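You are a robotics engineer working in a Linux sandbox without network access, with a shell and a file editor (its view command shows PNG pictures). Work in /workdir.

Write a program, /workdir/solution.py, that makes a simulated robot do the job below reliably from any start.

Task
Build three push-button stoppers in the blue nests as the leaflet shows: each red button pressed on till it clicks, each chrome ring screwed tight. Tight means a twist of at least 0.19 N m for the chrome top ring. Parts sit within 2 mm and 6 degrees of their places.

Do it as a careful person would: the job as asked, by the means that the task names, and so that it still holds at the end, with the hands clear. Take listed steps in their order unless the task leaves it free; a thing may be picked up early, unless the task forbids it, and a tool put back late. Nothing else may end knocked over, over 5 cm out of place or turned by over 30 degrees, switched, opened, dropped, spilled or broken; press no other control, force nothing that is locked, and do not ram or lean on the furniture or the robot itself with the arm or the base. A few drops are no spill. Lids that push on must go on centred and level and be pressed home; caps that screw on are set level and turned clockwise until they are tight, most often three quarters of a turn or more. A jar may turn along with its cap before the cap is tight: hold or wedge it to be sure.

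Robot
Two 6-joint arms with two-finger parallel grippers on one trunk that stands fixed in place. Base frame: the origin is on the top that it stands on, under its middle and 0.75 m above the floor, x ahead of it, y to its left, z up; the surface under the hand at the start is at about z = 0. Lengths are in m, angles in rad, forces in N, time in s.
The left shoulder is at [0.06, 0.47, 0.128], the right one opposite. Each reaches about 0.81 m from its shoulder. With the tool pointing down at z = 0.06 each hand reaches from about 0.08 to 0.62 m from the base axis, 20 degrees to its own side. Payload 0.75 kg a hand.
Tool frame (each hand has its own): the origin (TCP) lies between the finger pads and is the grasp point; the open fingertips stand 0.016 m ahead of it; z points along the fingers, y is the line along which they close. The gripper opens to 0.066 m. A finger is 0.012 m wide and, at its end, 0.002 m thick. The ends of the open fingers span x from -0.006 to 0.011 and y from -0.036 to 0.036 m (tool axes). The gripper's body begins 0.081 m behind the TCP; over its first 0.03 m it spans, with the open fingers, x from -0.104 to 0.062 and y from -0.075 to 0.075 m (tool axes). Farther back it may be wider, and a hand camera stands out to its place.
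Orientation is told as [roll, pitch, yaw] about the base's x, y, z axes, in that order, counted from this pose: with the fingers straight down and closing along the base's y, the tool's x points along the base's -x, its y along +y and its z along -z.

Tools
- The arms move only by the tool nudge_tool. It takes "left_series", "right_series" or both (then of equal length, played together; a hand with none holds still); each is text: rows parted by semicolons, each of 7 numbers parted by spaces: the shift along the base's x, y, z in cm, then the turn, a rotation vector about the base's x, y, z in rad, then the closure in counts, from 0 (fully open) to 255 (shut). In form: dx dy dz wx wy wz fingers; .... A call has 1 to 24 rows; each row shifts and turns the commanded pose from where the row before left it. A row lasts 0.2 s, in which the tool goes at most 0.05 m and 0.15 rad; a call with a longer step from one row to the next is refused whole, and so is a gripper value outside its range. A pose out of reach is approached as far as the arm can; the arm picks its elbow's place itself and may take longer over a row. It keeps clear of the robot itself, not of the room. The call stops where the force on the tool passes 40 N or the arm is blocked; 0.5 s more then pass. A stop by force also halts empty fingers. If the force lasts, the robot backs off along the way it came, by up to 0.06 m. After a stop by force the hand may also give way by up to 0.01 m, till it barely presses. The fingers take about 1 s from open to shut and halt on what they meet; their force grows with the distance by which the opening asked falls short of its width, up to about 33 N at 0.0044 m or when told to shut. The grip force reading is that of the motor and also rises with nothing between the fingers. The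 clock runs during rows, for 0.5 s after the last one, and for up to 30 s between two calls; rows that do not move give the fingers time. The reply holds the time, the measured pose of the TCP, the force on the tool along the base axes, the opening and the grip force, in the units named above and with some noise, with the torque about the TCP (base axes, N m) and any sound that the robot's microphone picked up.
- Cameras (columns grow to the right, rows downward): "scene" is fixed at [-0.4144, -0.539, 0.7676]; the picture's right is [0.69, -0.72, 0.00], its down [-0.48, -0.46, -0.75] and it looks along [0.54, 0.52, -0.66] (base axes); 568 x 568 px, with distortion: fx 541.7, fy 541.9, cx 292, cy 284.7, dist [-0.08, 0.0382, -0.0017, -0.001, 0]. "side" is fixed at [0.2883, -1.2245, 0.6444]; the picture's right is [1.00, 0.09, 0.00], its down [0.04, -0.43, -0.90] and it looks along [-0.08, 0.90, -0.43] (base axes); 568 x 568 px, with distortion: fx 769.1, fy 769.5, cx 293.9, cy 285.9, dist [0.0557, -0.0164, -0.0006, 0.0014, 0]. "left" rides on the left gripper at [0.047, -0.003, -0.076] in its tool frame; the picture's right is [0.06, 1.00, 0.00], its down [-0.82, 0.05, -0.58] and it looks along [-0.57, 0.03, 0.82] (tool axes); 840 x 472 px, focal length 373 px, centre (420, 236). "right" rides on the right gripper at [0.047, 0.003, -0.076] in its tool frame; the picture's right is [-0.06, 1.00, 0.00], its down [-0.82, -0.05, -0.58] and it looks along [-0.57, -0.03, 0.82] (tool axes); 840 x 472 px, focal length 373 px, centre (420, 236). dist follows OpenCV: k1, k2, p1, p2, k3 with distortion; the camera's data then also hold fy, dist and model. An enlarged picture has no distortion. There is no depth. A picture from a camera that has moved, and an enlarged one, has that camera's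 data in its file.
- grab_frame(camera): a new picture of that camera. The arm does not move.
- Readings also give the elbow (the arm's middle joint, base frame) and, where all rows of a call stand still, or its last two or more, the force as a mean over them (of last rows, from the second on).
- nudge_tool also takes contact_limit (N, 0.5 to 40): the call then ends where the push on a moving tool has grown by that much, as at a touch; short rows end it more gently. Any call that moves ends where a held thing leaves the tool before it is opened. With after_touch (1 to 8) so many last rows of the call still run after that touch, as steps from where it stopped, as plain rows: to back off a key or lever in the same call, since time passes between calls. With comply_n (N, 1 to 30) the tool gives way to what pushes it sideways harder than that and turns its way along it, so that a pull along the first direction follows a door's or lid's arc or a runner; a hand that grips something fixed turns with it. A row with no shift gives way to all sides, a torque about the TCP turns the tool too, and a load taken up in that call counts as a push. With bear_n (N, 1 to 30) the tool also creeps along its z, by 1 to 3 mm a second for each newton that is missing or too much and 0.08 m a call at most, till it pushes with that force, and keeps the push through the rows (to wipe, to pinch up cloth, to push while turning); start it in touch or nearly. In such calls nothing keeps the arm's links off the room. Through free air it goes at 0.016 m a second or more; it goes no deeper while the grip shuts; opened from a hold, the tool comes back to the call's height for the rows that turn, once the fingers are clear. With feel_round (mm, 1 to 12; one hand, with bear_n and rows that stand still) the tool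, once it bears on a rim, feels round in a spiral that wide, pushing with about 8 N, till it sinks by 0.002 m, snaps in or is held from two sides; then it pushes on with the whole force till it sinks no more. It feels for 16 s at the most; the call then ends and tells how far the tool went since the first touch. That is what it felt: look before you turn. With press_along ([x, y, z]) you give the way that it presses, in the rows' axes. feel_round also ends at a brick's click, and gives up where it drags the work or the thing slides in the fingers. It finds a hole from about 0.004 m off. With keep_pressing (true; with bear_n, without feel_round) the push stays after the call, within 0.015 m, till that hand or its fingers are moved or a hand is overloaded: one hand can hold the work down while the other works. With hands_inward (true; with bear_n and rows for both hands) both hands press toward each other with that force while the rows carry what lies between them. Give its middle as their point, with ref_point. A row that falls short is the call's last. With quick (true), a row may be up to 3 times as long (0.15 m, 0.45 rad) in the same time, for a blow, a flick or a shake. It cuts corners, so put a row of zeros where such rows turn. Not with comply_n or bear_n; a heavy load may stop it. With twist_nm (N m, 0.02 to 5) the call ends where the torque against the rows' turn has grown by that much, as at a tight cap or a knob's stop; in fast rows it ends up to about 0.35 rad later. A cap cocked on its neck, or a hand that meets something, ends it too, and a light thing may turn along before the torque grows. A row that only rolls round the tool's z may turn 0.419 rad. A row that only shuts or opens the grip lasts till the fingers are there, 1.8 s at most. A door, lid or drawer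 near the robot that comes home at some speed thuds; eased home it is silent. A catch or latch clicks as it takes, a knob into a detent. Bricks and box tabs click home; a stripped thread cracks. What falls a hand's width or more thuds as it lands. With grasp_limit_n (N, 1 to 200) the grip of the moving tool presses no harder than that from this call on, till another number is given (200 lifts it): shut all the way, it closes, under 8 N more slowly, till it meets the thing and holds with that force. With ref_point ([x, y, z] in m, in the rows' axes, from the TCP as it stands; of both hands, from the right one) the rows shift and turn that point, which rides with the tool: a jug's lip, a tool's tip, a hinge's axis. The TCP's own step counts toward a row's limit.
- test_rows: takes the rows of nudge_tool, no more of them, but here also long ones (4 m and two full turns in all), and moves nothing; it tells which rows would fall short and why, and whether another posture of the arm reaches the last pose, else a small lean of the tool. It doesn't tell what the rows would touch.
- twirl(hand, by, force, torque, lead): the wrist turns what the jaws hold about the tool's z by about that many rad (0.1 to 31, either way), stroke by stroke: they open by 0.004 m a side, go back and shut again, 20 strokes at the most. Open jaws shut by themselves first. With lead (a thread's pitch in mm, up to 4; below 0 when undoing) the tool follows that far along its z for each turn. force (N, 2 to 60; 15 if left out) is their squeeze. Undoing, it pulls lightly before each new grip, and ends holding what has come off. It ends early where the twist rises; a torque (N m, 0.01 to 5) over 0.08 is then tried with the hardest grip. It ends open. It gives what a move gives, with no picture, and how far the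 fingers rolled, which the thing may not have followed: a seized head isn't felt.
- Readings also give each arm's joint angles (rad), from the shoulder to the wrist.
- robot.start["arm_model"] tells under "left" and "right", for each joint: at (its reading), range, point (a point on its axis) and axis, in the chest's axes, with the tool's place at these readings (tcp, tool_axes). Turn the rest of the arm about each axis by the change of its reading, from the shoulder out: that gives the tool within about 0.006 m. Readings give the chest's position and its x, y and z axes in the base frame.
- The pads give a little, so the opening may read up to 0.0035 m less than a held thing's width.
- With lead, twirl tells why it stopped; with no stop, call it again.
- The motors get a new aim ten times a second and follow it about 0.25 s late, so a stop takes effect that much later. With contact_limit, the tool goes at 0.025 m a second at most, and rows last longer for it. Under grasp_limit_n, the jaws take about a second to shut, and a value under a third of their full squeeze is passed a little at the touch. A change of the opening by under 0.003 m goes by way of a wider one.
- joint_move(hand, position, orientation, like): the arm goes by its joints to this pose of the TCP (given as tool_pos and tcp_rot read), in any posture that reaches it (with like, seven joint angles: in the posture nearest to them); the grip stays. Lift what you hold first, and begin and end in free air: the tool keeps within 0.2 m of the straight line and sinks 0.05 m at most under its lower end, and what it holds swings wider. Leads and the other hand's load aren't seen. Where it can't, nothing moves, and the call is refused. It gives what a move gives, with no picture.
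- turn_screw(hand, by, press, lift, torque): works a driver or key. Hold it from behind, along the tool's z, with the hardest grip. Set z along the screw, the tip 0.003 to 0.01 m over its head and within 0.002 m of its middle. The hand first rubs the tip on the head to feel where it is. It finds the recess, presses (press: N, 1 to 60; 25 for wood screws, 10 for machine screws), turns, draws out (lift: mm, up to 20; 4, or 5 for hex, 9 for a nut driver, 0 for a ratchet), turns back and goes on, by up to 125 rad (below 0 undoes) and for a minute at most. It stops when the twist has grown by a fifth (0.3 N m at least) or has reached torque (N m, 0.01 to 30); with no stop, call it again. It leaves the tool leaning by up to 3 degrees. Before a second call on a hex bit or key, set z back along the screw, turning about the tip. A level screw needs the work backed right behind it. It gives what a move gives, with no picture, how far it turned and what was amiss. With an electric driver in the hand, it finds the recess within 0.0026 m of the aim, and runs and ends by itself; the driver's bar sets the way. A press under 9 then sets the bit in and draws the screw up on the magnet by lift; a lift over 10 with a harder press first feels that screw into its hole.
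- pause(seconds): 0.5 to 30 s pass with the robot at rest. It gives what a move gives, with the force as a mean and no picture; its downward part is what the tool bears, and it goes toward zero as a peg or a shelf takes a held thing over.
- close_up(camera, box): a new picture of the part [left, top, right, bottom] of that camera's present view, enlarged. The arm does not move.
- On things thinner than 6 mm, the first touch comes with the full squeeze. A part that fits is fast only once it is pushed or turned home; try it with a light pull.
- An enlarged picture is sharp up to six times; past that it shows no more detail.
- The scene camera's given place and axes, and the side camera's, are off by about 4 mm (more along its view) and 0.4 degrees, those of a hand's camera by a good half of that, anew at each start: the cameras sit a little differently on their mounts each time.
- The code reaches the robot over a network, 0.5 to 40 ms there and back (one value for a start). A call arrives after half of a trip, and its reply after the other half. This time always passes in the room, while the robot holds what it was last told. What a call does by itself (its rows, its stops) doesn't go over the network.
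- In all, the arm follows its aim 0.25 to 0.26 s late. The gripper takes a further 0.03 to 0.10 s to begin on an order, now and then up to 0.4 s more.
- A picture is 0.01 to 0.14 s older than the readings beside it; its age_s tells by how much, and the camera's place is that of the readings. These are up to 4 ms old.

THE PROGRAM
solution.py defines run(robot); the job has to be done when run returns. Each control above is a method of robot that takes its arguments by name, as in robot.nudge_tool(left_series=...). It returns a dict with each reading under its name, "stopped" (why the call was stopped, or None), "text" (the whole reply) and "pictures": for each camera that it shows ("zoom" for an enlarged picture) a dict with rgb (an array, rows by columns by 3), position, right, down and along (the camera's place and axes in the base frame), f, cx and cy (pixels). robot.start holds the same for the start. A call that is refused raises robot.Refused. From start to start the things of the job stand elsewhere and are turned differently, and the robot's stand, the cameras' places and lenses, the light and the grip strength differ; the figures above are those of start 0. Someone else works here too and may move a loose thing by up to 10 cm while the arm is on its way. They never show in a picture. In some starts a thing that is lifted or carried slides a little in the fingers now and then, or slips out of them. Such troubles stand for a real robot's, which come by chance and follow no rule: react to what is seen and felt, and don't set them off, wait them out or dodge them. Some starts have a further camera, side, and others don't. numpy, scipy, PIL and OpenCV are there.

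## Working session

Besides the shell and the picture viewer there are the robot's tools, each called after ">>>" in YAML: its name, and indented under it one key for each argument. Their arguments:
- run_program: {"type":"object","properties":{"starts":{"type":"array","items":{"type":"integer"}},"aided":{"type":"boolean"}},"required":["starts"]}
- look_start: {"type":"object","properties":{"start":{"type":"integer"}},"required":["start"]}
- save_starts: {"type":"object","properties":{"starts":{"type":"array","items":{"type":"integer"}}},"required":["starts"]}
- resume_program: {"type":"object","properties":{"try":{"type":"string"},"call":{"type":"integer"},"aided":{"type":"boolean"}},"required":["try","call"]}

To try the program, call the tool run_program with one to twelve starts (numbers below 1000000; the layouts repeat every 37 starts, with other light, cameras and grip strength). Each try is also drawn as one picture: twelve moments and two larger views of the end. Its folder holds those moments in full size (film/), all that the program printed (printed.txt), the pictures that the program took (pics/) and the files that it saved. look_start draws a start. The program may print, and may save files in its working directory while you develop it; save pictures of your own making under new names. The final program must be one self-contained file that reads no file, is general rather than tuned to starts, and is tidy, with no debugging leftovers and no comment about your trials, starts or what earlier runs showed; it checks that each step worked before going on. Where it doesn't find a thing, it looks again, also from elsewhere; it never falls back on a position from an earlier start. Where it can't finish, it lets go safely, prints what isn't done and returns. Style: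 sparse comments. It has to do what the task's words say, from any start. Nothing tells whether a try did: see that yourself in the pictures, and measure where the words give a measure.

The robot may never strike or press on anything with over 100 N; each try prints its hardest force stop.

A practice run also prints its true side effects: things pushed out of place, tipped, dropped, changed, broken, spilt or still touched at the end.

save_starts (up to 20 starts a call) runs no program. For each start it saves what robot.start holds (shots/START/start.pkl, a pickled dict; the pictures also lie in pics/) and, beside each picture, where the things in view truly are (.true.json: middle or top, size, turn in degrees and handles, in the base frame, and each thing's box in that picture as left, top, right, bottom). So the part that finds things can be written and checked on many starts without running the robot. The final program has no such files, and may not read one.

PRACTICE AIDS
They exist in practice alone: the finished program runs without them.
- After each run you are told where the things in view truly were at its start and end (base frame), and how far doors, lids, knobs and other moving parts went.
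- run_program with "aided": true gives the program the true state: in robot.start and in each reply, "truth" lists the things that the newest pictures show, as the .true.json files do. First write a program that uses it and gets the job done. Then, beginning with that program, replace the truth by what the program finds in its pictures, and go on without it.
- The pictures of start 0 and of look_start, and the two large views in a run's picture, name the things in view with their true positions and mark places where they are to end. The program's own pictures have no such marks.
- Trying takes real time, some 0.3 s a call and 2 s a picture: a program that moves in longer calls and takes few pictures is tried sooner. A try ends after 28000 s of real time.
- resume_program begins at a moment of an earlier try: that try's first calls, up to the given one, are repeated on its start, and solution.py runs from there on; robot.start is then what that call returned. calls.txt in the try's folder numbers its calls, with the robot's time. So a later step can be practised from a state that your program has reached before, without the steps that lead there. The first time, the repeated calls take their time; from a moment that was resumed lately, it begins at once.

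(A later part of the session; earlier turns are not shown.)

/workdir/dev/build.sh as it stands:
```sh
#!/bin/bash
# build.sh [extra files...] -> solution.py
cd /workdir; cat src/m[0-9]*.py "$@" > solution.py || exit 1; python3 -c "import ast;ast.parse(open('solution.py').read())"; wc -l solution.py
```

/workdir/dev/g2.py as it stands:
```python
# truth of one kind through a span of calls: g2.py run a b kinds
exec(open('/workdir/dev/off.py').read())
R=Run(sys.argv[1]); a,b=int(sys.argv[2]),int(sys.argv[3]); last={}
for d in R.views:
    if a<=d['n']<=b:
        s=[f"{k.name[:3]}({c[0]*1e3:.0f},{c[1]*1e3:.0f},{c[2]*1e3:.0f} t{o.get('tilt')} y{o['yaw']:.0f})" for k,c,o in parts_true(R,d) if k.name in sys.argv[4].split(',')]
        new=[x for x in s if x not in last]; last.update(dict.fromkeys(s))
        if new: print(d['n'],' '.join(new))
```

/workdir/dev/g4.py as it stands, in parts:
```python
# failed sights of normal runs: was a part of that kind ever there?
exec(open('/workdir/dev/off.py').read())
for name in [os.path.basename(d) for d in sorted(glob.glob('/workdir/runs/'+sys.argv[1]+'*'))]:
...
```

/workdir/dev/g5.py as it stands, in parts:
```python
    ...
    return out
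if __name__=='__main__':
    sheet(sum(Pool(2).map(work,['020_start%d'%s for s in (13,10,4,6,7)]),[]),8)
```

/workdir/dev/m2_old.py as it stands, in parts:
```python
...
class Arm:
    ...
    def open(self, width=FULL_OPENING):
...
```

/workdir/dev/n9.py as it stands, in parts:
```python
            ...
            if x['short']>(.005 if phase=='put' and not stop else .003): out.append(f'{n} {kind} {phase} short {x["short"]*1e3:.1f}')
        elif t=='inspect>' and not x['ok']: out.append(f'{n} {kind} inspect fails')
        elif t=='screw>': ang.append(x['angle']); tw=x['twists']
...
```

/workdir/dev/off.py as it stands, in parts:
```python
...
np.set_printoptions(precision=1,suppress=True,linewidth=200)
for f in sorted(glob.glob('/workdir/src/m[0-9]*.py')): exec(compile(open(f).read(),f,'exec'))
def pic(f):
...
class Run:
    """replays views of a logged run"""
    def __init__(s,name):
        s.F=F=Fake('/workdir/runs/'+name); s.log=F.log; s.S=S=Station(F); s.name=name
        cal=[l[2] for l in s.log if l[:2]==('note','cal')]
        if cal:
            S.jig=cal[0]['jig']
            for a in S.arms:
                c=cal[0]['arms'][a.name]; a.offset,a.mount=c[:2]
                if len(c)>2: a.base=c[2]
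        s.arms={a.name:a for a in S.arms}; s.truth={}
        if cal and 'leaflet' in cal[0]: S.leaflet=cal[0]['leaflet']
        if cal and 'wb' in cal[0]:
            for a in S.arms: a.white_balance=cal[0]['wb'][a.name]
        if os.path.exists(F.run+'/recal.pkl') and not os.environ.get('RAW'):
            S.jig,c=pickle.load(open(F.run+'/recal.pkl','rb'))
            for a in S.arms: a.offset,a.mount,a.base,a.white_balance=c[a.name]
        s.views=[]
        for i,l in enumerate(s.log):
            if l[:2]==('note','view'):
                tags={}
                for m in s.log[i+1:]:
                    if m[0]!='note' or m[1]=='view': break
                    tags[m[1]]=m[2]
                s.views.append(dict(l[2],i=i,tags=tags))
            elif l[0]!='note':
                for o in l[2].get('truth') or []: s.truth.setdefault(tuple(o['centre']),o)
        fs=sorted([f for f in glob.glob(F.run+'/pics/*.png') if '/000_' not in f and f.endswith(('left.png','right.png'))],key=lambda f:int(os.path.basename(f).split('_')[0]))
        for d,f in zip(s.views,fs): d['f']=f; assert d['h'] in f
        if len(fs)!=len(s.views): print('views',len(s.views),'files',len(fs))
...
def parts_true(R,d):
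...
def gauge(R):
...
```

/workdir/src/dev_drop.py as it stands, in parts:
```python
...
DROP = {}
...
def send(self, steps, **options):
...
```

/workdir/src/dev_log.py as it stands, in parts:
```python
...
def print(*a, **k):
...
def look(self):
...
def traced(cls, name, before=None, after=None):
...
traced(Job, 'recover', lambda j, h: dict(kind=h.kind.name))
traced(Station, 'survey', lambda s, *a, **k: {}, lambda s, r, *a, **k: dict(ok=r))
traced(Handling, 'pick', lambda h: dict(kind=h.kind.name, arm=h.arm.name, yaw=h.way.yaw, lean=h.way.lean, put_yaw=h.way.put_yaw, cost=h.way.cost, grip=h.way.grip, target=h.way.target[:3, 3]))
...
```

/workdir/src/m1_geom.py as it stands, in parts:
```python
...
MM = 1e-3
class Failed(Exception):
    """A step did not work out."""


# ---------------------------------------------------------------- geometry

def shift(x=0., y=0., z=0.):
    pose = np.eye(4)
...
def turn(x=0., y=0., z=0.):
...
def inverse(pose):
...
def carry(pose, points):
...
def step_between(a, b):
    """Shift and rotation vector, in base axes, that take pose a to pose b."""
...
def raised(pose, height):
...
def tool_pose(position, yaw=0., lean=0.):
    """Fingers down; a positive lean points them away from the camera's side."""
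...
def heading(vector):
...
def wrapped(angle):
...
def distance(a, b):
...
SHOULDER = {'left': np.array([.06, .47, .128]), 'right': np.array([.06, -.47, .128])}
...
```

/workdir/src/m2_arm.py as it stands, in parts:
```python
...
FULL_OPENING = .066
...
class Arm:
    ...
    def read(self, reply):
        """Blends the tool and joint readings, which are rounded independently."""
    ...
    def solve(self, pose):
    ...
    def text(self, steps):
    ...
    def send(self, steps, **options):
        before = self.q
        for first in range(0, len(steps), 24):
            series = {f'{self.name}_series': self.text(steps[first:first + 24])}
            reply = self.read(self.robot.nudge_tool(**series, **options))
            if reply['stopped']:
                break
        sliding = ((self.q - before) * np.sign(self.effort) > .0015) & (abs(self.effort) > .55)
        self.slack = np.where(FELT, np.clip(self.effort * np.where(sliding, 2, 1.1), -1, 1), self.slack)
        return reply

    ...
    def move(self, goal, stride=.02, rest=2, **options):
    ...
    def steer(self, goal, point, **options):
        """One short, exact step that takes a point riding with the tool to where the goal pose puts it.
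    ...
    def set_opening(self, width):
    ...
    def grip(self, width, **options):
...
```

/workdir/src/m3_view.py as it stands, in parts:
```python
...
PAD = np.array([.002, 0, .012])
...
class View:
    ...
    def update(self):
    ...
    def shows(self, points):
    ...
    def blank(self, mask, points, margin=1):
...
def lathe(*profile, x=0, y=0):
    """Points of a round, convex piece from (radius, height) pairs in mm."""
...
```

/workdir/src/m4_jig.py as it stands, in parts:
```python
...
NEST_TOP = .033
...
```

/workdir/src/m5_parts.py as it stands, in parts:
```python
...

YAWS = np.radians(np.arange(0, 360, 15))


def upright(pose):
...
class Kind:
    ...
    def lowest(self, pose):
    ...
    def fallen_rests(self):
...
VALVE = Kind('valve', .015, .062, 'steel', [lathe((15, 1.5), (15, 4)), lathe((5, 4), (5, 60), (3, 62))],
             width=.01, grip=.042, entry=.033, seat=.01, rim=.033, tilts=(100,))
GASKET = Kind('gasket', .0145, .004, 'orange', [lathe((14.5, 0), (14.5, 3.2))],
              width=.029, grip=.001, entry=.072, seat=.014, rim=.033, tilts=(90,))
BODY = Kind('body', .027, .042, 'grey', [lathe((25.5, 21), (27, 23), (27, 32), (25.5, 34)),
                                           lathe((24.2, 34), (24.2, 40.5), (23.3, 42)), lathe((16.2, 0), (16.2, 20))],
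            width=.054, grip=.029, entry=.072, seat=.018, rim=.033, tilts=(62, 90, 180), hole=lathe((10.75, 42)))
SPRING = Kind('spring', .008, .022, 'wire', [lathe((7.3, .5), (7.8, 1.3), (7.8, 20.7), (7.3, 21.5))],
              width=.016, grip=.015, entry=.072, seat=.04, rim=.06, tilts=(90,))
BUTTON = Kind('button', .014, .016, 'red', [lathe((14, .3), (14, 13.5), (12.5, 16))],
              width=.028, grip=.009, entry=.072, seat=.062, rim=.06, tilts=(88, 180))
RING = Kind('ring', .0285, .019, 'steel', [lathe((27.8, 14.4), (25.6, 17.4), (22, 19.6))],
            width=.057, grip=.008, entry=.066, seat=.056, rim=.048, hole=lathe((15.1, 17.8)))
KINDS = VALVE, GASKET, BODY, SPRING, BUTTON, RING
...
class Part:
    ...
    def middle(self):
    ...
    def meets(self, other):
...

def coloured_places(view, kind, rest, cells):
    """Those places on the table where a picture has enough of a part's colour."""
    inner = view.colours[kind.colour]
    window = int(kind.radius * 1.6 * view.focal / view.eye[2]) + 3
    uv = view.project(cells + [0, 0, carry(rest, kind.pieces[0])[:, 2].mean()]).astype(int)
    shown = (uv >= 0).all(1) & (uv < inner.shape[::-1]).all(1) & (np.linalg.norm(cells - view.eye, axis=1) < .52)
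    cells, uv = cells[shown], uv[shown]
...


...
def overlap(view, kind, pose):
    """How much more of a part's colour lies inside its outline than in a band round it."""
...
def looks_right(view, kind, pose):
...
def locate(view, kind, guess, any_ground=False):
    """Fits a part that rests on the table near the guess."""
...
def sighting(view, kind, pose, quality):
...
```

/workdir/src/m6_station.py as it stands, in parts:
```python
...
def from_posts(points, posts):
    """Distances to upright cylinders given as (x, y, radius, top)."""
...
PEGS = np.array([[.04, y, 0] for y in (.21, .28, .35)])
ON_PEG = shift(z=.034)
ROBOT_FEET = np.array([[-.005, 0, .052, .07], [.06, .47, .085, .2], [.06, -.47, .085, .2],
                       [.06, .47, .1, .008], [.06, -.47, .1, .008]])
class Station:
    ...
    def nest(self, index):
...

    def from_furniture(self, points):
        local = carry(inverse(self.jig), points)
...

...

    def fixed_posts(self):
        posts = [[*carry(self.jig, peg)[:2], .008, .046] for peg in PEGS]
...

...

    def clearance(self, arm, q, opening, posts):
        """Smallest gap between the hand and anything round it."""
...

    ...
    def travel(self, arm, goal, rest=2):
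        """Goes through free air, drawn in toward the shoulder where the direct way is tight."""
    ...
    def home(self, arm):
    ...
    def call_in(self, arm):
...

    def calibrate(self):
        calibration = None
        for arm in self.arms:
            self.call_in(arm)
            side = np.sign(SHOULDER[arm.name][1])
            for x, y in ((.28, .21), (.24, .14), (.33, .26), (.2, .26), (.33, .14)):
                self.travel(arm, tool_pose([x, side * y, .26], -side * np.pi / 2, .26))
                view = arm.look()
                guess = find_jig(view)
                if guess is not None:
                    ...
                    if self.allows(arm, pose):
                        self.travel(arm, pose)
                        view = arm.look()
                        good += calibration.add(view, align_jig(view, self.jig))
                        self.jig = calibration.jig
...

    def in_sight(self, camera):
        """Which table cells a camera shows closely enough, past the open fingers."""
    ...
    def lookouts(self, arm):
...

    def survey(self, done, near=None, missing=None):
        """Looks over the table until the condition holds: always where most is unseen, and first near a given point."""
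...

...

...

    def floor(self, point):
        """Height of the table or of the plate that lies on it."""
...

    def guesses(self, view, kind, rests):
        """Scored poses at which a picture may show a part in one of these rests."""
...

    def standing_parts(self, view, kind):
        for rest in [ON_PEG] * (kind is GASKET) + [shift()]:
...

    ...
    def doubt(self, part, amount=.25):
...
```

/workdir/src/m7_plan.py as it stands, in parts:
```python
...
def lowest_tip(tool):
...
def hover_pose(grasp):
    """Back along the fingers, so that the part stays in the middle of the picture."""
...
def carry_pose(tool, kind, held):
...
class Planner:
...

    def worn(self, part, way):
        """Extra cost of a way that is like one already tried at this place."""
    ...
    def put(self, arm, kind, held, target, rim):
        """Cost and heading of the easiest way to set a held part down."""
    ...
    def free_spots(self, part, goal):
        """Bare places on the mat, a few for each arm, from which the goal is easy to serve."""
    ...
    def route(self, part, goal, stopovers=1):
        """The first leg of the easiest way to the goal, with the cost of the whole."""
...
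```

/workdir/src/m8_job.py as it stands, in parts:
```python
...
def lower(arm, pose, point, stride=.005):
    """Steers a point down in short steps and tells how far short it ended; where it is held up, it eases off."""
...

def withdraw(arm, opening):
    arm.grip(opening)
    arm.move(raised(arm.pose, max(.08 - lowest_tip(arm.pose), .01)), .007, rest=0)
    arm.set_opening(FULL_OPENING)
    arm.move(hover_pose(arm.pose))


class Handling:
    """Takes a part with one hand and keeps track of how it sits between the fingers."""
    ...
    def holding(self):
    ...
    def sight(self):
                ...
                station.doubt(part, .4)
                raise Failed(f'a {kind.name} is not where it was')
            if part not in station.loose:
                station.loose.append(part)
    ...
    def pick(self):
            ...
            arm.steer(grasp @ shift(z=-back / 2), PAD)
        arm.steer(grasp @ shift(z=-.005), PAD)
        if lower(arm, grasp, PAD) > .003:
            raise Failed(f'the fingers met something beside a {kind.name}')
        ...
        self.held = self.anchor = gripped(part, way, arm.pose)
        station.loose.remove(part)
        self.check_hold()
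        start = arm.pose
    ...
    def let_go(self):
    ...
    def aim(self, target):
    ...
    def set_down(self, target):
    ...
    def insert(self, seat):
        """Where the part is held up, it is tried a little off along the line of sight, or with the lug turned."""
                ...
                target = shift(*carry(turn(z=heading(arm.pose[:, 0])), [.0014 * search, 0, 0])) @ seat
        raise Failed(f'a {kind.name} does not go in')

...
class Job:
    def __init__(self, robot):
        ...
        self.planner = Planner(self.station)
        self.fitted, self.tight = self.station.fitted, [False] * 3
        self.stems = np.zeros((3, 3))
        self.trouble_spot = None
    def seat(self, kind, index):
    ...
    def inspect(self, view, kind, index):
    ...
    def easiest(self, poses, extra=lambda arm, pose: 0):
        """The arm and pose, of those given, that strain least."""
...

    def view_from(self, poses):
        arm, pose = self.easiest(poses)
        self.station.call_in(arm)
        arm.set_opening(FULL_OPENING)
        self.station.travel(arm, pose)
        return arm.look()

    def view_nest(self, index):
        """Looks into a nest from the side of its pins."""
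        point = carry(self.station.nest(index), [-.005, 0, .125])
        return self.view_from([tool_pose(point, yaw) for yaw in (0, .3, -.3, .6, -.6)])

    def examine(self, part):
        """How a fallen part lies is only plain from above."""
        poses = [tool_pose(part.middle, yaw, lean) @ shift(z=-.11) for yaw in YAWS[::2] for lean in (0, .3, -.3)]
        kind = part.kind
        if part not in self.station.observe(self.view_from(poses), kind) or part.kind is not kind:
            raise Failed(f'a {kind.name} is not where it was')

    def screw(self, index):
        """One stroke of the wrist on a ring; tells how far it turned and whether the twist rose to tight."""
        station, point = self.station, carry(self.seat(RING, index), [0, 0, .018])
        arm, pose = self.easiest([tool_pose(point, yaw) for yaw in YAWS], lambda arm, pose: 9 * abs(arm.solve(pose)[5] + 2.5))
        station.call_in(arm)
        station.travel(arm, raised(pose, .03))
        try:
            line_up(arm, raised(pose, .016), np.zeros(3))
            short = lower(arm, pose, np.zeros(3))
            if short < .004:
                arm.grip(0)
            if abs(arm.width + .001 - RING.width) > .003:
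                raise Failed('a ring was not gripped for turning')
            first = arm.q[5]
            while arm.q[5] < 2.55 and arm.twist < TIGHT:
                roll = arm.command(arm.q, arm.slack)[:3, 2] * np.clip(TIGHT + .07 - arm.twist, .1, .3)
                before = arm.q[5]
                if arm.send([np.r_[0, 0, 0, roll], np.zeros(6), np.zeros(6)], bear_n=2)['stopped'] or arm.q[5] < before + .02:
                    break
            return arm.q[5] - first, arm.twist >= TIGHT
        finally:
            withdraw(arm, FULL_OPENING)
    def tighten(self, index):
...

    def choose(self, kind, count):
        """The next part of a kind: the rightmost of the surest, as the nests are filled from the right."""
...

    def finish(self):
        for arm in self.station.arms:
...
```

View /workdir/v/m.png

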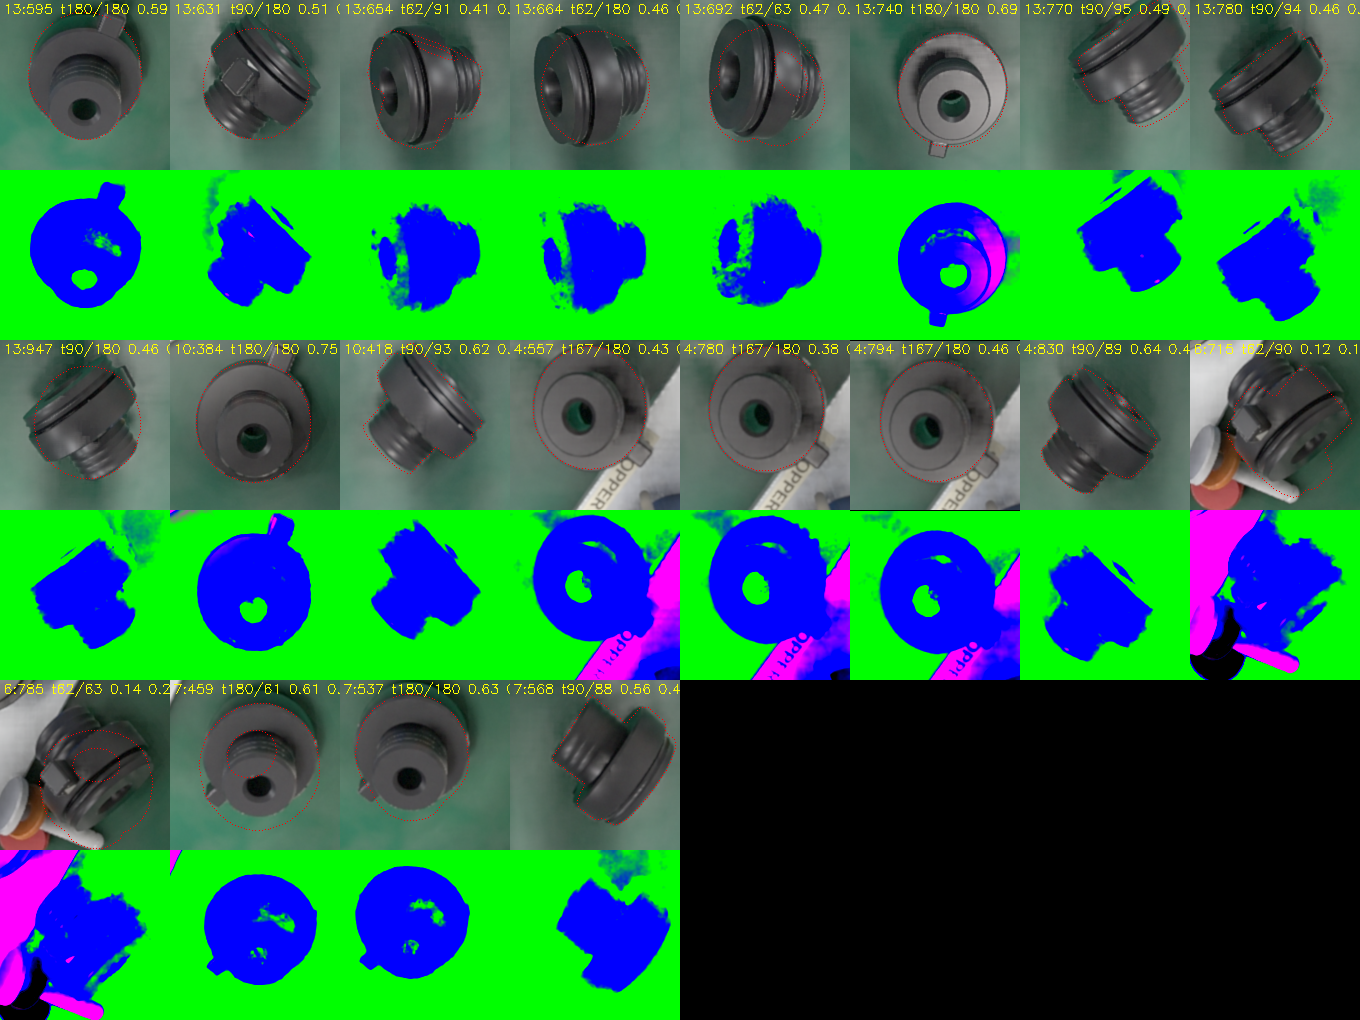

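```bash
cd /workdir; cp -r src keep/src_020; python3 - <<'EOF'
import re
def sub(f,a,b):
    s=open(f).read(); assert s.count(a)==1,(f,a[:60],s.count(a)); open(f,'w').write(s.replace(a,b))
def between(f,a,b,new):
    s=open(f).read(); i=s.index(a); j=s.index(b,i); open(f,'w').write(s[:i]+new+s[j:])
S='src/m6_station.py'
between(S,"    def survey(self","    def floor(self",'''    def survey(self, near=None):
        """Yields pictures of the table: always from where most is unseen, and first near a given point."""
        unseen = (self.from_furniture(self.cells) > .01) & (from_posts(self.cells, ROBOT_FEET).min(1) > 0)
        unseen &= np.min([np.linalg.norm(self.cells[:, :2] - point[:2], axis=1) for point in SHOULDER.values()], 0) < .66
        weight = np.ones(len(self.cells)) if near is None else 1 / (.01 + ((self.cells - near)[:, :2] ** 2).sum(1)) ** 3
        options = [(arm, pose, self.in_sight(pose @ arm.mount)) for arm in self.arms for pose in self.lookouts(arm)]

        def worth(option):
            arm, pose, cells = option
            effort = 4 + abs(arm.solve(pose) - arm.q).max() + 2 * (arm is not active)
            return weight[cells & unseen].sum() / effort if (cells & unseen).sum() > 3 else 0

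        while True:
            active = max(self.arms, key=lambda arm: distance(arm.pose[:, 3], self.home(arm)[:, 3]))
            arm, pose, cells = best = max(options, key=worth)
            if not worth(best):
                return
            view = self.look_from(arm, pose)
            self.observe(view)
            unseen &= ~cells
            yield view

''')
sub(S,'''    def calibrate(self):''','''    def look_from(self, arm, pose):
        self.call_in(arm)
        arm.set_opening(FULL_OPENING)
        self.travel(arm, pose)
        return arm.look()

    def calibrate(self):''')
sub(S,'''            self.call_in(arm)
            side = np.sign''','''            side = np.sign''')
sub(S,'''                self.travel(arm, tool_pose([x, side * y, .26], -side * np.pi / 2, .26))
                view = arm.look()
''','''                view = self.look_from(arm, tool_pose([x, side * y, .26], -side * np.pi / 2, .26))
''')
sub(S,'''                        self.travel(arm, pose)
                        view = arm.look()
                        good +=''','''                        view = self.look_from(arm, pose)
                        good +=''')
between(S,"    def fixed_posts(self","    def clearance(self",'''    def stacks(self):
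        """The nests, their pins and what has been fitted, as upright cylinders."""
        posts = []
        for index, count in enumerate(self.fitted):
            pieces = [(0, 0, .026, NEST_TOP), (-.031, .009, .003, .047), (-.031, -.009, .003, .047)]
            pieces += [(0, 0, kind.radius, kind.seat + kind.height) for kind in KINDS[:count]]
            posts += [[*carry(self.nest(index), [x, y, 0])[:2], radius, top] for x, y, radius, top in pieces]
        return posts

    def posts(self, away_from=None):
        """What stands on the table, leaving out the thing at a given point."""
        pegs = [[*peg[:2], .008, .046] for peg in carry(self.jig, PEGS)]
        posts = np.vstack([ROBOT_FEET, pegs, self.stacks(), *(part.post for part in self.loose)])
        return posts if away_from is None else posts[np.linalg.norm(posts[:, :2] - away_from[:2], axis=1) > .008]

''')
s=open(S).read(); i=s.index("    def standing_parts(self")
open(S,'w').write(s[:i]+'''    def hide_stacks(self, view):
        for x, y, radius, top in np.array(self.stacks()) / MM:
            view.blank(view.clear, lathe((radius, 10), (radius, top), x=x, y=y))

    def standing_parts(self, view, kind):
        found = []
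        for rest in [ON_PEG] * (kind is GASKET) + [shift()]:
            for score, guess in self.guesses(view, kind, [rest]):
                on_peg = rest is ON_PEG and min(distance(guess[:, 3], peg) for peg in carry(self.jig, PEGS)) < .012
                fit = locate(view, kind, guess)
                if fit.support > .45 and score * fit.support > .3 and looks_right(view, kind, fit.pose):
                    found.append(sighting(view, kind, fit.pose, score * fit.support + .3 * on_peg))
        return surest(found, FAINT)

    def fallen_parts(self, view, kind, quality):
        """What may be parts of a kind as they lie after a fall, apart from the nests and the parts of other kinds."""
        self.hide_stacks(view)
        for part in surest(self.loose, .7):
            if part.kind is not kind:
                hide(view, part)
        rated = surest([Part(kind, guess, overlap(view, kind, guess)) for rests in kind.fallen_rests()
                        for _, guess in self.guesses(view, kind, rests)], FAINT)
        found = []
        for k, part in enumerate(rated):
            if sum(part.meets(other) for other in rated[:k]) < 6:
                fit = locate(view, kind, part.pose)
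                if fit.support > .15 and looks_right(view, kind, fit.pose):
                    unsupported = max((.65 if kind is SPRING else 1) - fit.support, .1)
                    found.append(Part(kind, fit.pose, overlap(view, kind, fit.pose) - .3 * unsupported))
        view.update()
        return surest(found, quality)

    def observe(self, view):
        """Notes the standing parts that a picture shows, doubts those that it should show, and returns the former."""
        seen = []
        self.hide_stacks(view)
        for kind in (GASKET, BUTTON, BODY, RING, VALVE, SPRING):
            for part in self.standing_parts(view, kind) if min(self.fitted) <= KINDS.index(kind) else []:
                if view.shows(part.middle) or all(kind is not other.kind for other in seen):
                    seen.append(self.remember(part))
                    hide(view, part)
        for part in [part for part in self.loose if part not in seen and upright(part.pose)]:
            rim = carry(part.pose, lathe((part.kind.radius / MM, part.kind.height / 2 / MM)))
            if np.linalg.norm(part.middle - view.eye) < .3 and view.shows(rim):
                part.quality -= .25
        self.loose = [part for part in self.loose if part.quality > FAINT]
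        view.update()
        return seen

    def remember(self, part):
        for known in self.loose:
            if known.meets(part):
                if upright(known.pose) and (known.kind is part.kind or part.quality > known.quality):
                    if known.lug_seen and not part.lug_seen and distance(known.middle, part.middle) < .006:
                        part.pose[:3, :3], part.lug_seen = known.pose[:3, :3], True
                    known.kind, known.pose, known.lug_seen = part.kind, part.pose, part.lug_seen
                    known.quality = max(min(part.quality, 1), known.quality)
                return known
        self.loose.append(part)
        return part

    def forget(self, *parts):
        self.loose = [part for part in self.loose if part not in parts]

    def stock(self, kind, quality=SURE):
        return surest([part for part in self.loose if part.kind is kind], quality)
''')
P='src/m5_parts.py'
sub(P,'''def coloured_places(''','''def surest(parts, quality):
    return sorted((part for part in parts if part.quality > quality), key=lambda part: -part.quality)


def hide(view, part):
    for piece in part.kind.pieces:
        view.blank(view.clear, carry(part.pose, piece), 2)


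def coloured_places(''')
sub(P,'''YAWS = np.radians(np.arange(0, 360, 15))
''','''YAWS = np.radians(np.arange(0, 360, 15))
FAINT, SURE = .36, .55
''')
EOF
grep -n "doubt(\|\.survey(\|stock(\|observe(" src/m7_plan.py src/m8_job.py
```

```text
src/m8_job.py:59:        elif part not in station.observe(view):
src/m8_job.py:62:                station.doubt(part, .4)
src/m8_job.py:229:        if part not in self.station.observe(self.view_from(poses), kind) or part.kind is not kind:
src/m8_job.py:272:            if not station.stock(kind, quality):
src/m8_job.py:273:                station.survey(lambda: station.stock(kind, .55), self.trouble_spot, kind)
src/m8_job.py:274:        parts = (station.stock(kind, .55) or station.stock(kind))[:count]
src/m8_job.py:283:            self.station.doubt(part, .4)
src/m8_job.py:325:        self.station.observe(arm.look(), kind)
src/m8_job.py:335:        station.survey(lambda: all(len(station.stock(kind, .55)) >= 3 for kind in KINDS))
src/m8_job.py:346:                    station.doubt(part, .1)
```

```bash
cd /workdir; python3 dev/notes_.py 020_start7 318 340 | cut -c1-200; echo; python3 dev/notes_.py 020_start18 186 330 'fit,pick,print,descend>,examine>' | cut -c1-200; python3 dev/g2.py 020_start18 186 330 valve | cut -c1-150
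```

```text
318 hold kind=gasket slid=False d=[ 0.5 -0.1 -0.9 -0.2  6.4 -0. ]
318 recover kind=gasket
322 hold kind=gasket slid=False d=[-0.1  0.1  0.2  0.7 -1.6  0.1]
325 line_up> miss=[-0.3  0.1  1.6] tilt=[ 0.8  0.7 -8.8]
326 hold kind=gasket slid=False d=[ 0.2 -0.1 -0.3 -0.5  4.1 -0.1]
329 descend> short=0.1 z=2.4 miss=[-0.1 -0.6  0.1]
329 let_go kind=gasket
332 print text=the left arm cannot reach that far
332 fit kind=gasket at=[140.  80.   2.] index=0 quality=0.88
332 pick kind=gasket arm=right yaw=1.31 lean=0.25 put_yaw=0.00 cost=2.10 grip=0.00 target=[322.6 -65.9  14. ]
335 sight> ok=True pose=[140.8  82.2   0. ] kind=gasket
338 sight> ok=True pose=[140.5  81.6   0.9] kind=gasket

189 fit kind=valve at=[398.5 150.6  10.5] index=2 quality=0.62
191 examine> at=[396.5 151.4  11.8] tilt=0.10
191 pick kind=valve arm=left yaw=-2.54 lean=-0.80 put_yaw=4.45 cost=7.95 grip=0.04 target=[ 200. -120.    0.]
203 descend> short=3.7 z=13.7 miss=[ 1.3 -0.6  3.7]
208 print text=the fingers met something beside a valve
281 fit kind=valve at=[397.1 151.1  10.2] index=2 quality=0.51
284 examine> at=[396.8 151.4  12. ] tilt=0.10
284 pick kind=valve arm=right yaw=-2.54 lean=-0.80 put_yaw=0.52 cost=10.17 grip=0.04 target=[220.   0.   0.]
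298 descend> short=3.8 z=14.4 miss=[3.5 0.6 3.8]
303 print text=the fingers met something beside a valve
306 fit kind=valve at=[398.5 148.9  10.4] index=2 quality=0.82
309 examine> at=[396.7 151.3  11.9] tilt=0.10
309 pick kind=valve arm=left yaw=-2.54 lean=-0.80 put_yaw=4.45 cost=13.90 grip=0.04 target=[ 200. -120.    0.]
321 descend> short=3.5 z=13.5 miss=[ 1.7 -0.   3.5]
326 print text=the fingers met something beside a valve
187 val(325,20,41 t0 y33) val(394,155,10 t100 y119) val(325,-65,41 t0 y25)
```

```bash
cd /workdir; cat > dev/ed.py <<'EOF'
def sub(f,a,b):
    f='/workdir/'+f; s=open(f).read(); assert s.count(a)==1,(f,a[:60],s.count(a)); open(f,'w').write(s.replace(a,b))
def between(f,a,b,new):
    f='/workdir/'+f; s=open(f).read(); i=s.index(a); j=s.index(b,i) if b else len(s); open(f,'w').write(s[:i]+new+s[j:])
G,A,V,C,P,S,L,J=['src/m%s.py'%n for n in '1_geom 2_arm 3_view 4_jig 5_parts 6_station 7_plan 8_job'.split()]
EOF
python3 - <<'EOF'
exec(open('/workdir/dev/ed.py').read())
sub(J,'''def withdraw(arm, opening):
    arm.grip(opening)
    arm.move(raised(arm.pose, max(.08 - lowest_tip(arm.pose), .01)), .007, rest=0)
    arm.set_opening(FULL_OPENING)
    arm.move(hover_pose(arm.pose))
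''','''def back_off(arm, stride=.02):
    """Goes back along the fingers or, where the arm cannot go that way, straight up."""
    hover = hover_pose(arm.pose)
    arm.move(raised(arm.pose, max(.085 - lowest_tip(arm.pose), 0)) if arm.solve(hover) is None else hover, stride)


def withdraw(arm, opening):
    arm.grip(opening)
    arm.move(raised(arm.pose, max(.08 - lowest_tip(arm.pose), .01)), .007, rest=0)
    arm.set_opening(FULL_OPENING)
    back_off(arm)
''')
sub(J,'''                station.doubt(part, .4)
                raise Failed(f'a {kind.name} is not where it was')
            if part not in''','''                raise Failed(f'a {kind.name} is not where it was')
            if part not in''')
sub(J,'''        arm.steer(grasp @ shift(z=-.005), PAD)
        if lower(arm, grasp, PAD) > .003:''','''        arm.steer(grasp @ shift(z=-max(.011 - lowest_tip(grasp), .005)), PAD)
        if lower(arm, grasp, PAD) > .0045:''')
sub(J,"        station.loose.remove(part)\n","        station.forget(part)\n")
between(J,"    def view_from(self","    def screw(self",'''    def view_from(self, poses):
        return self.station.look_from(*self.easiest(poses))

    def is_seated(self, kind, index):
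        """Looks into a nest, first from the side of its pins."""
        point = carry(self.station.nest(index), [-.005, 0, .125])
        return any(self.inspect(self.view_from([tool_pose(point, side + yaw) for yaw in (0, .3, -.3, .6, -.6)]), kind, index)
                   for side in (0, 1, -1))

    def examine(self, hint):
        """Looks down on what may be a part, from several sides while in doubt, and returns the part that is there."""
        station, kind, belief, yaws, found = self.station, hint.kind, hint.quality, YAWS[::2], None
        if not upright(hint.pose):
            station.forget(hint)

        def at_hint(parts):
            return next((part for part in parts if part.kind is kind and distance(part.middle, hint.middle) < .035), None)

        for _ in range(3):
            try:
                view = self.view_from([tool_pose(hint.middle, yaw, lean) @ shift(z=-.11) for yaw in yaws for lean in (0, .3, -.3)])
            except Failed:
                break
            seen = [part for part in station.observe(view) if upright(part.pose)]
            found, fallen = at_hint(surest(seen, .45)) or found, at_hint(station.fallen_parts(view, kind, FAINT))
            if fallen and fallen.quality > .6 and not any(part.meets(fallen) and (
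                    part.lug_seen or overlap(view, part.kind, part.pose) > fallen.quality) for part in seen):
                station.forget(*(part for part in station.loose if part.meets(fallen)))
                found = fallen
                break
            belief = max(belief - .25, fallen.quality if fallen else 0)
            if (found.lug_seen or kind is not BODY) if found else belief < FAINT:
                break
            yaws = yaws[abs(wrapped(yaws - heading(-view.tool[:, 0]))) > 1]
        station.forget(hint, found)
        if found:
            found.quality = max(found.quality, SURE + .1)
            station.loose.append(found)
        return found

    def search(self, kind, count):
        """Looks over the table till so many parts of a kind are known, and tells whether they are."""
        station = self.station
        known, examined = station.stock(kind), []
        for view in station.survey(self.trouble_spot) if len(known) < count else []:
            for hint in [part for part in station.stock(kind, 0) if part not in known] + station.fallen_parts(view, kind, .45):
                if any(hint.meets(old) for old in known + examined):
                    station.forget(*{hint} - set(known))
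                elif len(known) < count:
                    examined.append(hint)
                    known += {self.examine(hint)} - {None, *known}
            if len(known) >= count:
                break
        return len(known) >= count

''')
between(J,"    def choose(self","    def finish(self",'''    def waiting(self, kind):
        return [index for index, count in enumerate(self.fitted) if count == KINDS.index(kind)]

    def choose(self, kind):
        """The next part of a kind: a fallen one, else the rightmost of the surest, as the nests are filled from the right."""
        station, setbacks = self.station, self.planner.setbacks
        for _ in range(2):
            self.search(kind, 1)
        if min(map(setbacks, station.stock(kind)), default=0) == 3:
            self.search(kind, len(station.stock(kind)) + 1)
        parts = sorted(station.stock(kind), key=lambda part: setbacks(part) // 2)[:len(self.waiting(kind))]
        return min(parts, key=lambda part: (setbacks(part) // 2, upright(part.pose), part.middle[1]), default=None)

    def fit(self, part, index):
        """Takes a part to a nest, or a step nearer to it."""
        kind, goal = part.kind, self.seat(part.kind, index)
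        if not upright(part.pose) and not (part := self.examine(part)):
            raise Failed(f'a {kind.name} is not where it was')
        way, place = self.planner.route(part, goal), part.middle
        handling = Handling(self.station, part, way)
        try:
            if way.arm is None:
                raise Failed(f'a {kind.name} is out of reach')
            handling.pick()
            if way.target is not goal:
                return handling.set_down(way.target)
            handling.insert(goal)
        except Failed as trouble:
            print(trouble)
            self.planner.tried.append((place, way))
            return self.recover(handling)
        if not self.inspect(way.arm.look(), kind, index) and not self.is_seated(kind, index):
            self.trouble_spot = goal[:3, 3]
            if self.search(kind, len(self.waiting(kind))):
                raise Failed(f'a {kind.name} did not stay in its nest')
        self.count(index)

    def count(self, index):
        station = self.station
        self.fitted[index] += 1
        station.forget(*(part for part in station.loose if not station.needs(part.kind)))
        if self.fitted[index] == len(KINDS):
            self.tight[index] = self.tighten(index)

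    def put_aside(self, handling):
        arm, kind, part = handling.arm, handling.kind, handling.part
        as_found = shift(*-np.r_[part.middle[:2], kind.lowest(part.pose)]) @ part.pose
        targets = [shift(*spot) @ rest for spot in self.planner.free_spots(part, arm.pose) for rest in (turn(z=np.pi), as_found)]
        puts = [(*self.planner.put(arm, kind, handling.held, target, -.001), target) for target in targets]
        for cost, handling.way.put_yaw, target in sorted(puts, key=lambda put: put[0]):
            try:
                if handling.holding() and cost < np.inf:
                    arm.move(carry_pose(arm.pose, kind, handling.held), .008)
                    handling.set_down(target)
            except Failed as trouble:
                print(trouble)

    def recover(self, handling):
        """Frees the hand and finds out where the part has got to."""
        arm, kind, part = handling.arm, handling.kind, handling.part
        self.trouble_spot = part.middle
        if arm:
            arm.send([np.zeros(6)] * 4)
            self.trouble_spot = arm.pose[:3, 3]
            if handling.holding():
                self.put_aside(handling)
            if arm.pose[2, 3] < .11:
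                arm.grip(max(handling.way.width + .008, arm.width))
                back_off(arm, .008)
        if handling.anchor is None or part in self.station.loose:
            self.examine(part)
            return
        for index in self.waiting(kind):
            if distance(self.station.nest(index)[:, 3], self.trouble_spot) < .08 and self.is_seated(kind, index):
                return self.count(index)
        self.search(kind, len(self.waiting(kind)))

    def build(self):
        station = self.station
        station.calibrate()
        for _ in station.survey():
            if all(len(station.stock(kind)) >= 3 for kind in KINDS):
                break
        for kind in KINDS:
            for _ in range(20):
                try:
                    if not self.waiting(kind) or not (part := self.choose(kind)):
                        break
                    self.fit(part, self.waiting(kind)[0])
                except Failed as trouble:
                    print(trouble)

''')
sub(S,'''    def from_furniture(self''','''    def needs(self, kind):
        return min(self.fitted) <= KINDS.index(kind)

    def from_furniture(self''')
sub(S,'''        for kind in (GASKET, BUTTON, BODY, RING, VALVE, SPRING):
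            for part in self.standing_parts(view, kind) if min(self.fitted) <= KINDS.index(kind) else []:''','''        for kind in filter(self.needs, (GASKET, BUTTON, BODY, RING, VALVE, SPRING)):
            for part in self.standing_parts(view, kind):''')
sub(L,'''    def worn(self, part, way):''','''    def setbacks(self, part):
        return sum(distance(place, part.middle) < .015 for place, _ in self.tried)

    def worn(self, part, way):''')
EOF
python3 --version; dev/build.sh; sed -n '/def pick/,/def check_hold/p' src/m8_job.py
```

```text
Python 3.13.15
1727 solution.py
    def pick(self):
        station, part, way, arm, kind = self.station, self.part, self.way, self.arm, self.kind
        station.call_in(arm)
        arm.set_opening(way.width + .03)
        station.travel(arm, hover_pose(grasp_pose(part, way)))
        self.sight()
        grasp, opening = grasp_pose(part, way), min(way.width + LEEWAY, FULL_OPENING)
        if not arm.can_reach(grasp) or station.clearance(arm, arm.solve(grasp), opening, station.posts(part.middle)) < -.002:
            raise Failed(f'a {kind.name} cannot be taken that way')
        back = (part.post[3] + .006 - lowest_tip(grasp)) / -grasp[2, 2]
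        if station.clearance(arm, arm.solve(grasp @ shift(z=-back)), arm.width, station.posts(part.middle)) < .004:
            arm.grip(opening)
        arm.move(grasp @ shift(z=-back - .004))
        self.sight()
        grasp = grasp_pose(part, way)
        arm.set_opening(opening)
        arm.steer(grasp @ shift(z=-back), PAD)
        if back > .025:
            arm.steer(grasp @ shift(z=-back / 2), PAD)
        arm.steer(grasp @ shift(z=-max(.011 - lowest_tip(grasp), .005)), PAD)
        if lower(arm, grasp, PAD) > .0045:
            raise Failed(f'the fingers met something beside a {kind.name}')
        arm.grip(0)
        if abs(arm.width + .001 - way.width) > .0035:
            raise Failed(f'a {kind.name} was not gripped well')
        self.held = self.anchor = gripped(part, way, arm.pose)
        station.forget(part)
        self.check_hold()
        start = arm.pose
        for height in (.004, .010):
            arm.steer(raised(start, height), PAD)
        arm.move(carry_pose(start, kind, self.held), .012)
        self.check_hold()

    def check_hold(self):
```

```bash
cd /workdir; python3 - <<'EOF'
exec(open('/workdir/dev/ed.py').read())
sub(G,'''    """A step did not work out."""
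''','''    """A step did not work out."""


class Jammed(Failed):
    """A part does not go into its nest."""
''')
sub(J,"raise Failed(f'a {kind.name} does not go in')","raise Jammed(f'a {kind.name} does not go in')")
sub(J,"        self.fitted, self.tight = self.station.fitted, [False] * 3\n","        self.fitted, self.tight, self.jams = self.station.fitted, [False] * 3, [0] * 3\n")
sub(J,"if count == KINDS.index(kind)]","if count == KINDS.index(kind) and self.jams[index] < 3]")
sub(J,"            self.planner.tried.append((place, way))\n","            self.planner.tried.append((place, way))\n            self.jams[index] += isinstance(trouble, Jammed)\n")
sub(J,'''                print(trouble)

    def recover(''','''                print(trouble)
        if handling.holding():
            lower(arm, raised(arm.pose, -kind.lowest(arm.pose @ handling.held)), handling.foot)
            handling.let_go()

    def recover(''')
between(J,"        known, examined = station.stock(kind), []","    def screw(",'''        known, examined = station.stock(kind), []
        for view in station.survey(self.trouble_spot) if len(known) < count else []:
            hints = [part for part in station.stock(kind, 0) if part not in known]
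            station.forget(*hints)
            for hint in hints + station.fallen_parts(view, kind, .45):
                if len(known) < count and not any(hint.meets(old) for old in known + examined):
                    examined.append(hint)
                    part = self.examine(hint)
                    known += [part] if part and part not in known else []
            if len(known) >= count:
                break
        return len(known) >= count

''')
sub(A,'''            series = {f'{self.name}_series': self.text(steps[first:first + 24])}
            reply = self.read(self.robot.nudge_tool(**series, **options))
''','''            series = {f'{self.name}_series': self.text(steps[first:first + 24])}
            try:
                reply = self.read(self.robot.nudge_tool(**series, **options))
            except self.robot.Refused as refusal:
                raise Failed(f'a move was refused: {refusal}') from None
''')
s=open('src/dev_log.py').read()
s=s.replace("traced(Station, 'survey', lambda s, *a, **k: {}, lambda s, r, *a, **k: dict(ok=r))","""def _s(j, kind, count): return dict(kind=kind.name, count=count) if len(j.station.stock(kind)) < count else None
traced(Job, 'search', _s)
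def tilt(p): return float(np.degrees(np.arccos(np.clip(p.pose[2, 2], -1, 1))))
traced(Job, 'examine', lambda j, p: dict(kind=p.kind.name, at=p.middle, tilt=tilt(p), quality=p.quality), lambda j, r, p: dict(at=r.middle, tilt=tilt(r), quality=r.quality) if r else {})""")
open('src/dev_log.py','w').write(s)
open('src/dev_fault.py','w').write('''

# ---- fault injection: two kinds are dropped once each
PLAN = []
_pick = Handling.pick
def pick(self):
    if not PLAN:
        rng = np.random.default_rng(int(abs(self.arm.q).sum() * 1e7)); PLAN.extend([rng, {KINDS[k]: rng.integers(3) for k in rng.choice(6, 2, replace=False)}])
    return _pick(self)
Handling.pick = pick
_bring = Handling.bring
def bring(self, target, height):
    DROP.clear(); rng, kinds = PLAN
    if self.kind in kinds:
        kinds[self.kind] -= 1
        if kinds[self.kind] < 0:
            del kinds[self.kind]; builtins.print('drop', self.kind.name, end=' ')
            rows = np.linalg.norm(step_between(self.arm.pose, carry_pose(self.aim(target), self.kind, self.held))[:3]) / .036
            DROP[self.arm.name] = int(rng.uniform(0, rows + 1))
    try: return _bring(self, target, height)
    finally: DROP.clear()
Handling.bring = bring
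''')
s=open('dev/off.py').read().replace("glob.glob('/workdir/src/m[0-9]*.py')","glob.glob(os.environ.get('SRC','/workdir/src')+'/m[0-9]*.py')"); open('dev/off.py','w').write(s)
EOF
cat > dev/g6.py <<'EOF'
# replays observe on every third view: hits and ghosts by kind
exec(open('/workdir/dev/off.py').read())
from multiprocessing import Pool
import collections
def work(name):
    R=Run(name); S=R.S; G=gauge(R); V={d['i']:d for d in R.views}; C=collections.Counter(); on=False; k=0; ghosts=[]
    for i,l in enumerate(R.log):
        if l[:2]==('note','cal'): on=True
        if l[:2]==('note','fit'): S.fitted[:]=l[2]['state']['fitted']
        if on and i in V and 'hold' not in V[i]['tags'] and 'inspect>' not in V[i]['tags']:
            k+=1
            if k%int(sys.argv[2]): continue
            v=R.view(V[i]); S.loose=[]; T=parts_true(R,V[i])
            for p in S.observe(v):
                if KINDS.index(p.kind)<min(S.fitted): continue
                ok=any(kk is p.kind and distance(carry(G,c),p.middle)<.015 for kk,c,o in T)
                C[p.kind.name,'hit' if ok else 'ghost',p.quality>.55]+=1
                if not ok and p.quality>.55: ghosts.append(f"{name[9:]}:{V[i]['n']} {p.kind.name} {p.quality:.2f} {(carry(inverse(S.jig),p.middle)*1e3).round().astype(int).tolist()}")
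    return C,ghosts
if __name__=='__main__':
    O=Pool(2).map(work,[os.path.basename(d) for d in sorted(glob.glob('/workdir/runs/'+sys.argv[1]+'*'))]); C=sum((o[0] for o in O),collections.Counter())
    for k in KINDS: print(k.name,'hits',C[k.name,'hit',True],'+',C[k.name,'hit',False],'ghosts',C[k.name,'ghost',True],'+',C[k.name,'ghost',False])
    print(' | '.join(sum((o[1] for o in O),[]))[:1500])
EOF
time python3 dev/g6.py 018 2; SRC=/workdir/keep/src_020 python3 dev/g6.py 018 2
```

```text
valve hits 68 + 0 ghosts 0 + 0
gasket hits 96 + 1 ghosts 3 + 0
body hits 117 + 17 ghosts 0 + 0
spring hits 88 + 9 ghosts 2 + 52
button hits 121 + 9 ghosts 64 + 1
ring hits 94 + 24 ghosts 54 + 6
10:42 ring 0.78 [-126, -413, 9] | 10:432 button 1.00 [123, -188, 8] | 10:464 button 1.00 [122, -189, 8] | 10:482 button 1.00 [122, -188, 8] | 10:487 button 0.98 [123, -187, 8] | 10:556 button 1.00 [122, -188, 9] | 10:612 ring 0.69 [-125, -412, 8] | 11:41 ring 0.91 [250, -322, 10] | 11:46 gasket 0.80 [39, 173, 2] | 11:46 gasket 0.78 [38, 257, 8] | 11:52 button 1.00 [-205, -17, 8] | 11:56 button 0.64 [-204, -17, 8] | 11:60 ring 0.94 [249, -323, 10] | 11:488 ring 0.75 [249, -323, 10] | 11:550 ring 0.70 [249, -323, 10] | 11:581 button 0.86 [-205, -16, 8] | 11:739 ring 0.74 [249, -323, 9] | 12:42 button 0.96 [79, -113, 8] | 12:42 ring 0.97 [133, -436, 10] | 12:51 button 0.96 [80, -111, 8] | 12:71 button 1.00 [80, -112, 8] | 12:419 button 1.00 [79, -113, 8] | 12:483 button 0.62 [79, -113, 8] | 12:512 ring 0.82 [133, -436, 10] | 12:573 button 1.00 [80, -113, 8] | 12:602 ring 0.87 [134, -437, 8] | 13:42 ring 0.72 [232, -273, 10] | 13:57 button 0.96 [146, -201, 8] | 13:281 button 0.87 [144, -202, 8] | 13:317 button 1.00 [146, -203, 8] | 13:402 button 0.96 [144, -202, 8] | 13:407 button 1.00 [145, -202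, 8] | 13:407 ring 0.92 [232, -272, 10] | 13:518 button 1.00 [144, -202, 8] | 13:554 ring 0.85 [232, -272, 10] | 13:583 button 1.00 [145, -202, 8] | 13:612 button 1.00 [145, -202, 8] | 13:738 ring 0.62 [232, -272, 9] | 14:42 button 1.00 [173, -457, 8] | 14:57 button 0.92 [172, -456, 8] | 14:57 ring 0.90 [221, -342, 10] | 14:61 button 0.79 [172, -455, 8] | 14:82 button 0.97 [171, -455, 8] 
valve hits 68 + 0 ghosts 0 + 0
gasket hits 96 + 1 ghosts 3 + 0
body hits 117 + 16 ghosts 0 + 0
spring hits 89 + 10 ghosts 9 + 85
button hits 122 + 8 ghosts 64 + 1
ring hits 94 + 24 ghosts 54 + 6
10:42 ring 0.78 [-126, -413, 9] | 10:432 button 1.00 [123, -188, 8] | 10:464 button 1.00 [122, -189, 8] | 10:482 button 1.00 [122, -188, 8] | 10:487 button 0.98 [123, -187, 8] | 10:556 button 1.00 [122, -188, 9] | 10:612 ring 0.69 [-125, -412, 8] | 11:41 ring 0.91 [250, -322, 10] | 11:46 gasket 0.80 [39, 173, 2] | 11:46 gasket 0.78 [38, 257, 8] | 11:52 button 1.00 [-205, -17, 8] | 11:56 button 0.64 [-204, -17, 8] | 11:60 ring 0.94 [249, -323, 10] | 11:488 ring 0.75 [249, -323, 10] | 11:519 spring 0.90 [-43, 221, 11] | 11:550 ring 0.70 [249, -323, 10] | 11:581 button 0.86 [-205, -16, 8] | 11:739 ring 0.74 [249, -323, 9] | 12:42 button 0.96 [79, -113, 8] | 12:42 ring 0.97 [133, -436, 10] | 12:51 button 0.96 [80, -111, 8] | 12:71 button 1.00 [80, -112, 8] | 12:419 button 1.00 [79, -113, 8] | 12:419 spring 0.71 [56, 21, 11] | 12:483 button 0.62 [79, -113, 8] | 12:512 ring 0.82 [133, -436, 10] | 12:573 button 1.00 [80, -113, 8] | 12:602 ring 0.87 [134, -437, 8] | 13:42 ring 0.72 [232, -273, 10] | 13:57 button 0.96 [146, -201, 8] | 13:281 button 0.87 [144, -202, 8] | 13:317 button 1.00 [146, -203, 8] | 13:402 button 0.96 [144, -202, 8] | 13:407 button 1.00 [145, -202, 8] | 13:407 ring 0.92 [232, -272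, 10] | 13:518 button 1.00 [144, -202, 8] | 13:554 ring 0.85 [232, -272, 10] | 13:583 button 1.00 [145, -202, 8] | 13:612 button 1.00 [145, -202, 8] | 13:738 ring 0.62 [232, -272, 9] | 14:42 button 1.00 [173, -457, 8] | 14:57 button 0.92 [172, -456, 8] | 14:57 ring 0.90 [221, -342, 10] 
real	2m27.561s
user	4m32.762s
sys	0m1.838s
```

```bash
cd /workdir; dev/build.sh src/dev_log.py src/dev_drop.py src/dev_fault.py
```

```text
1851 solution.py
```

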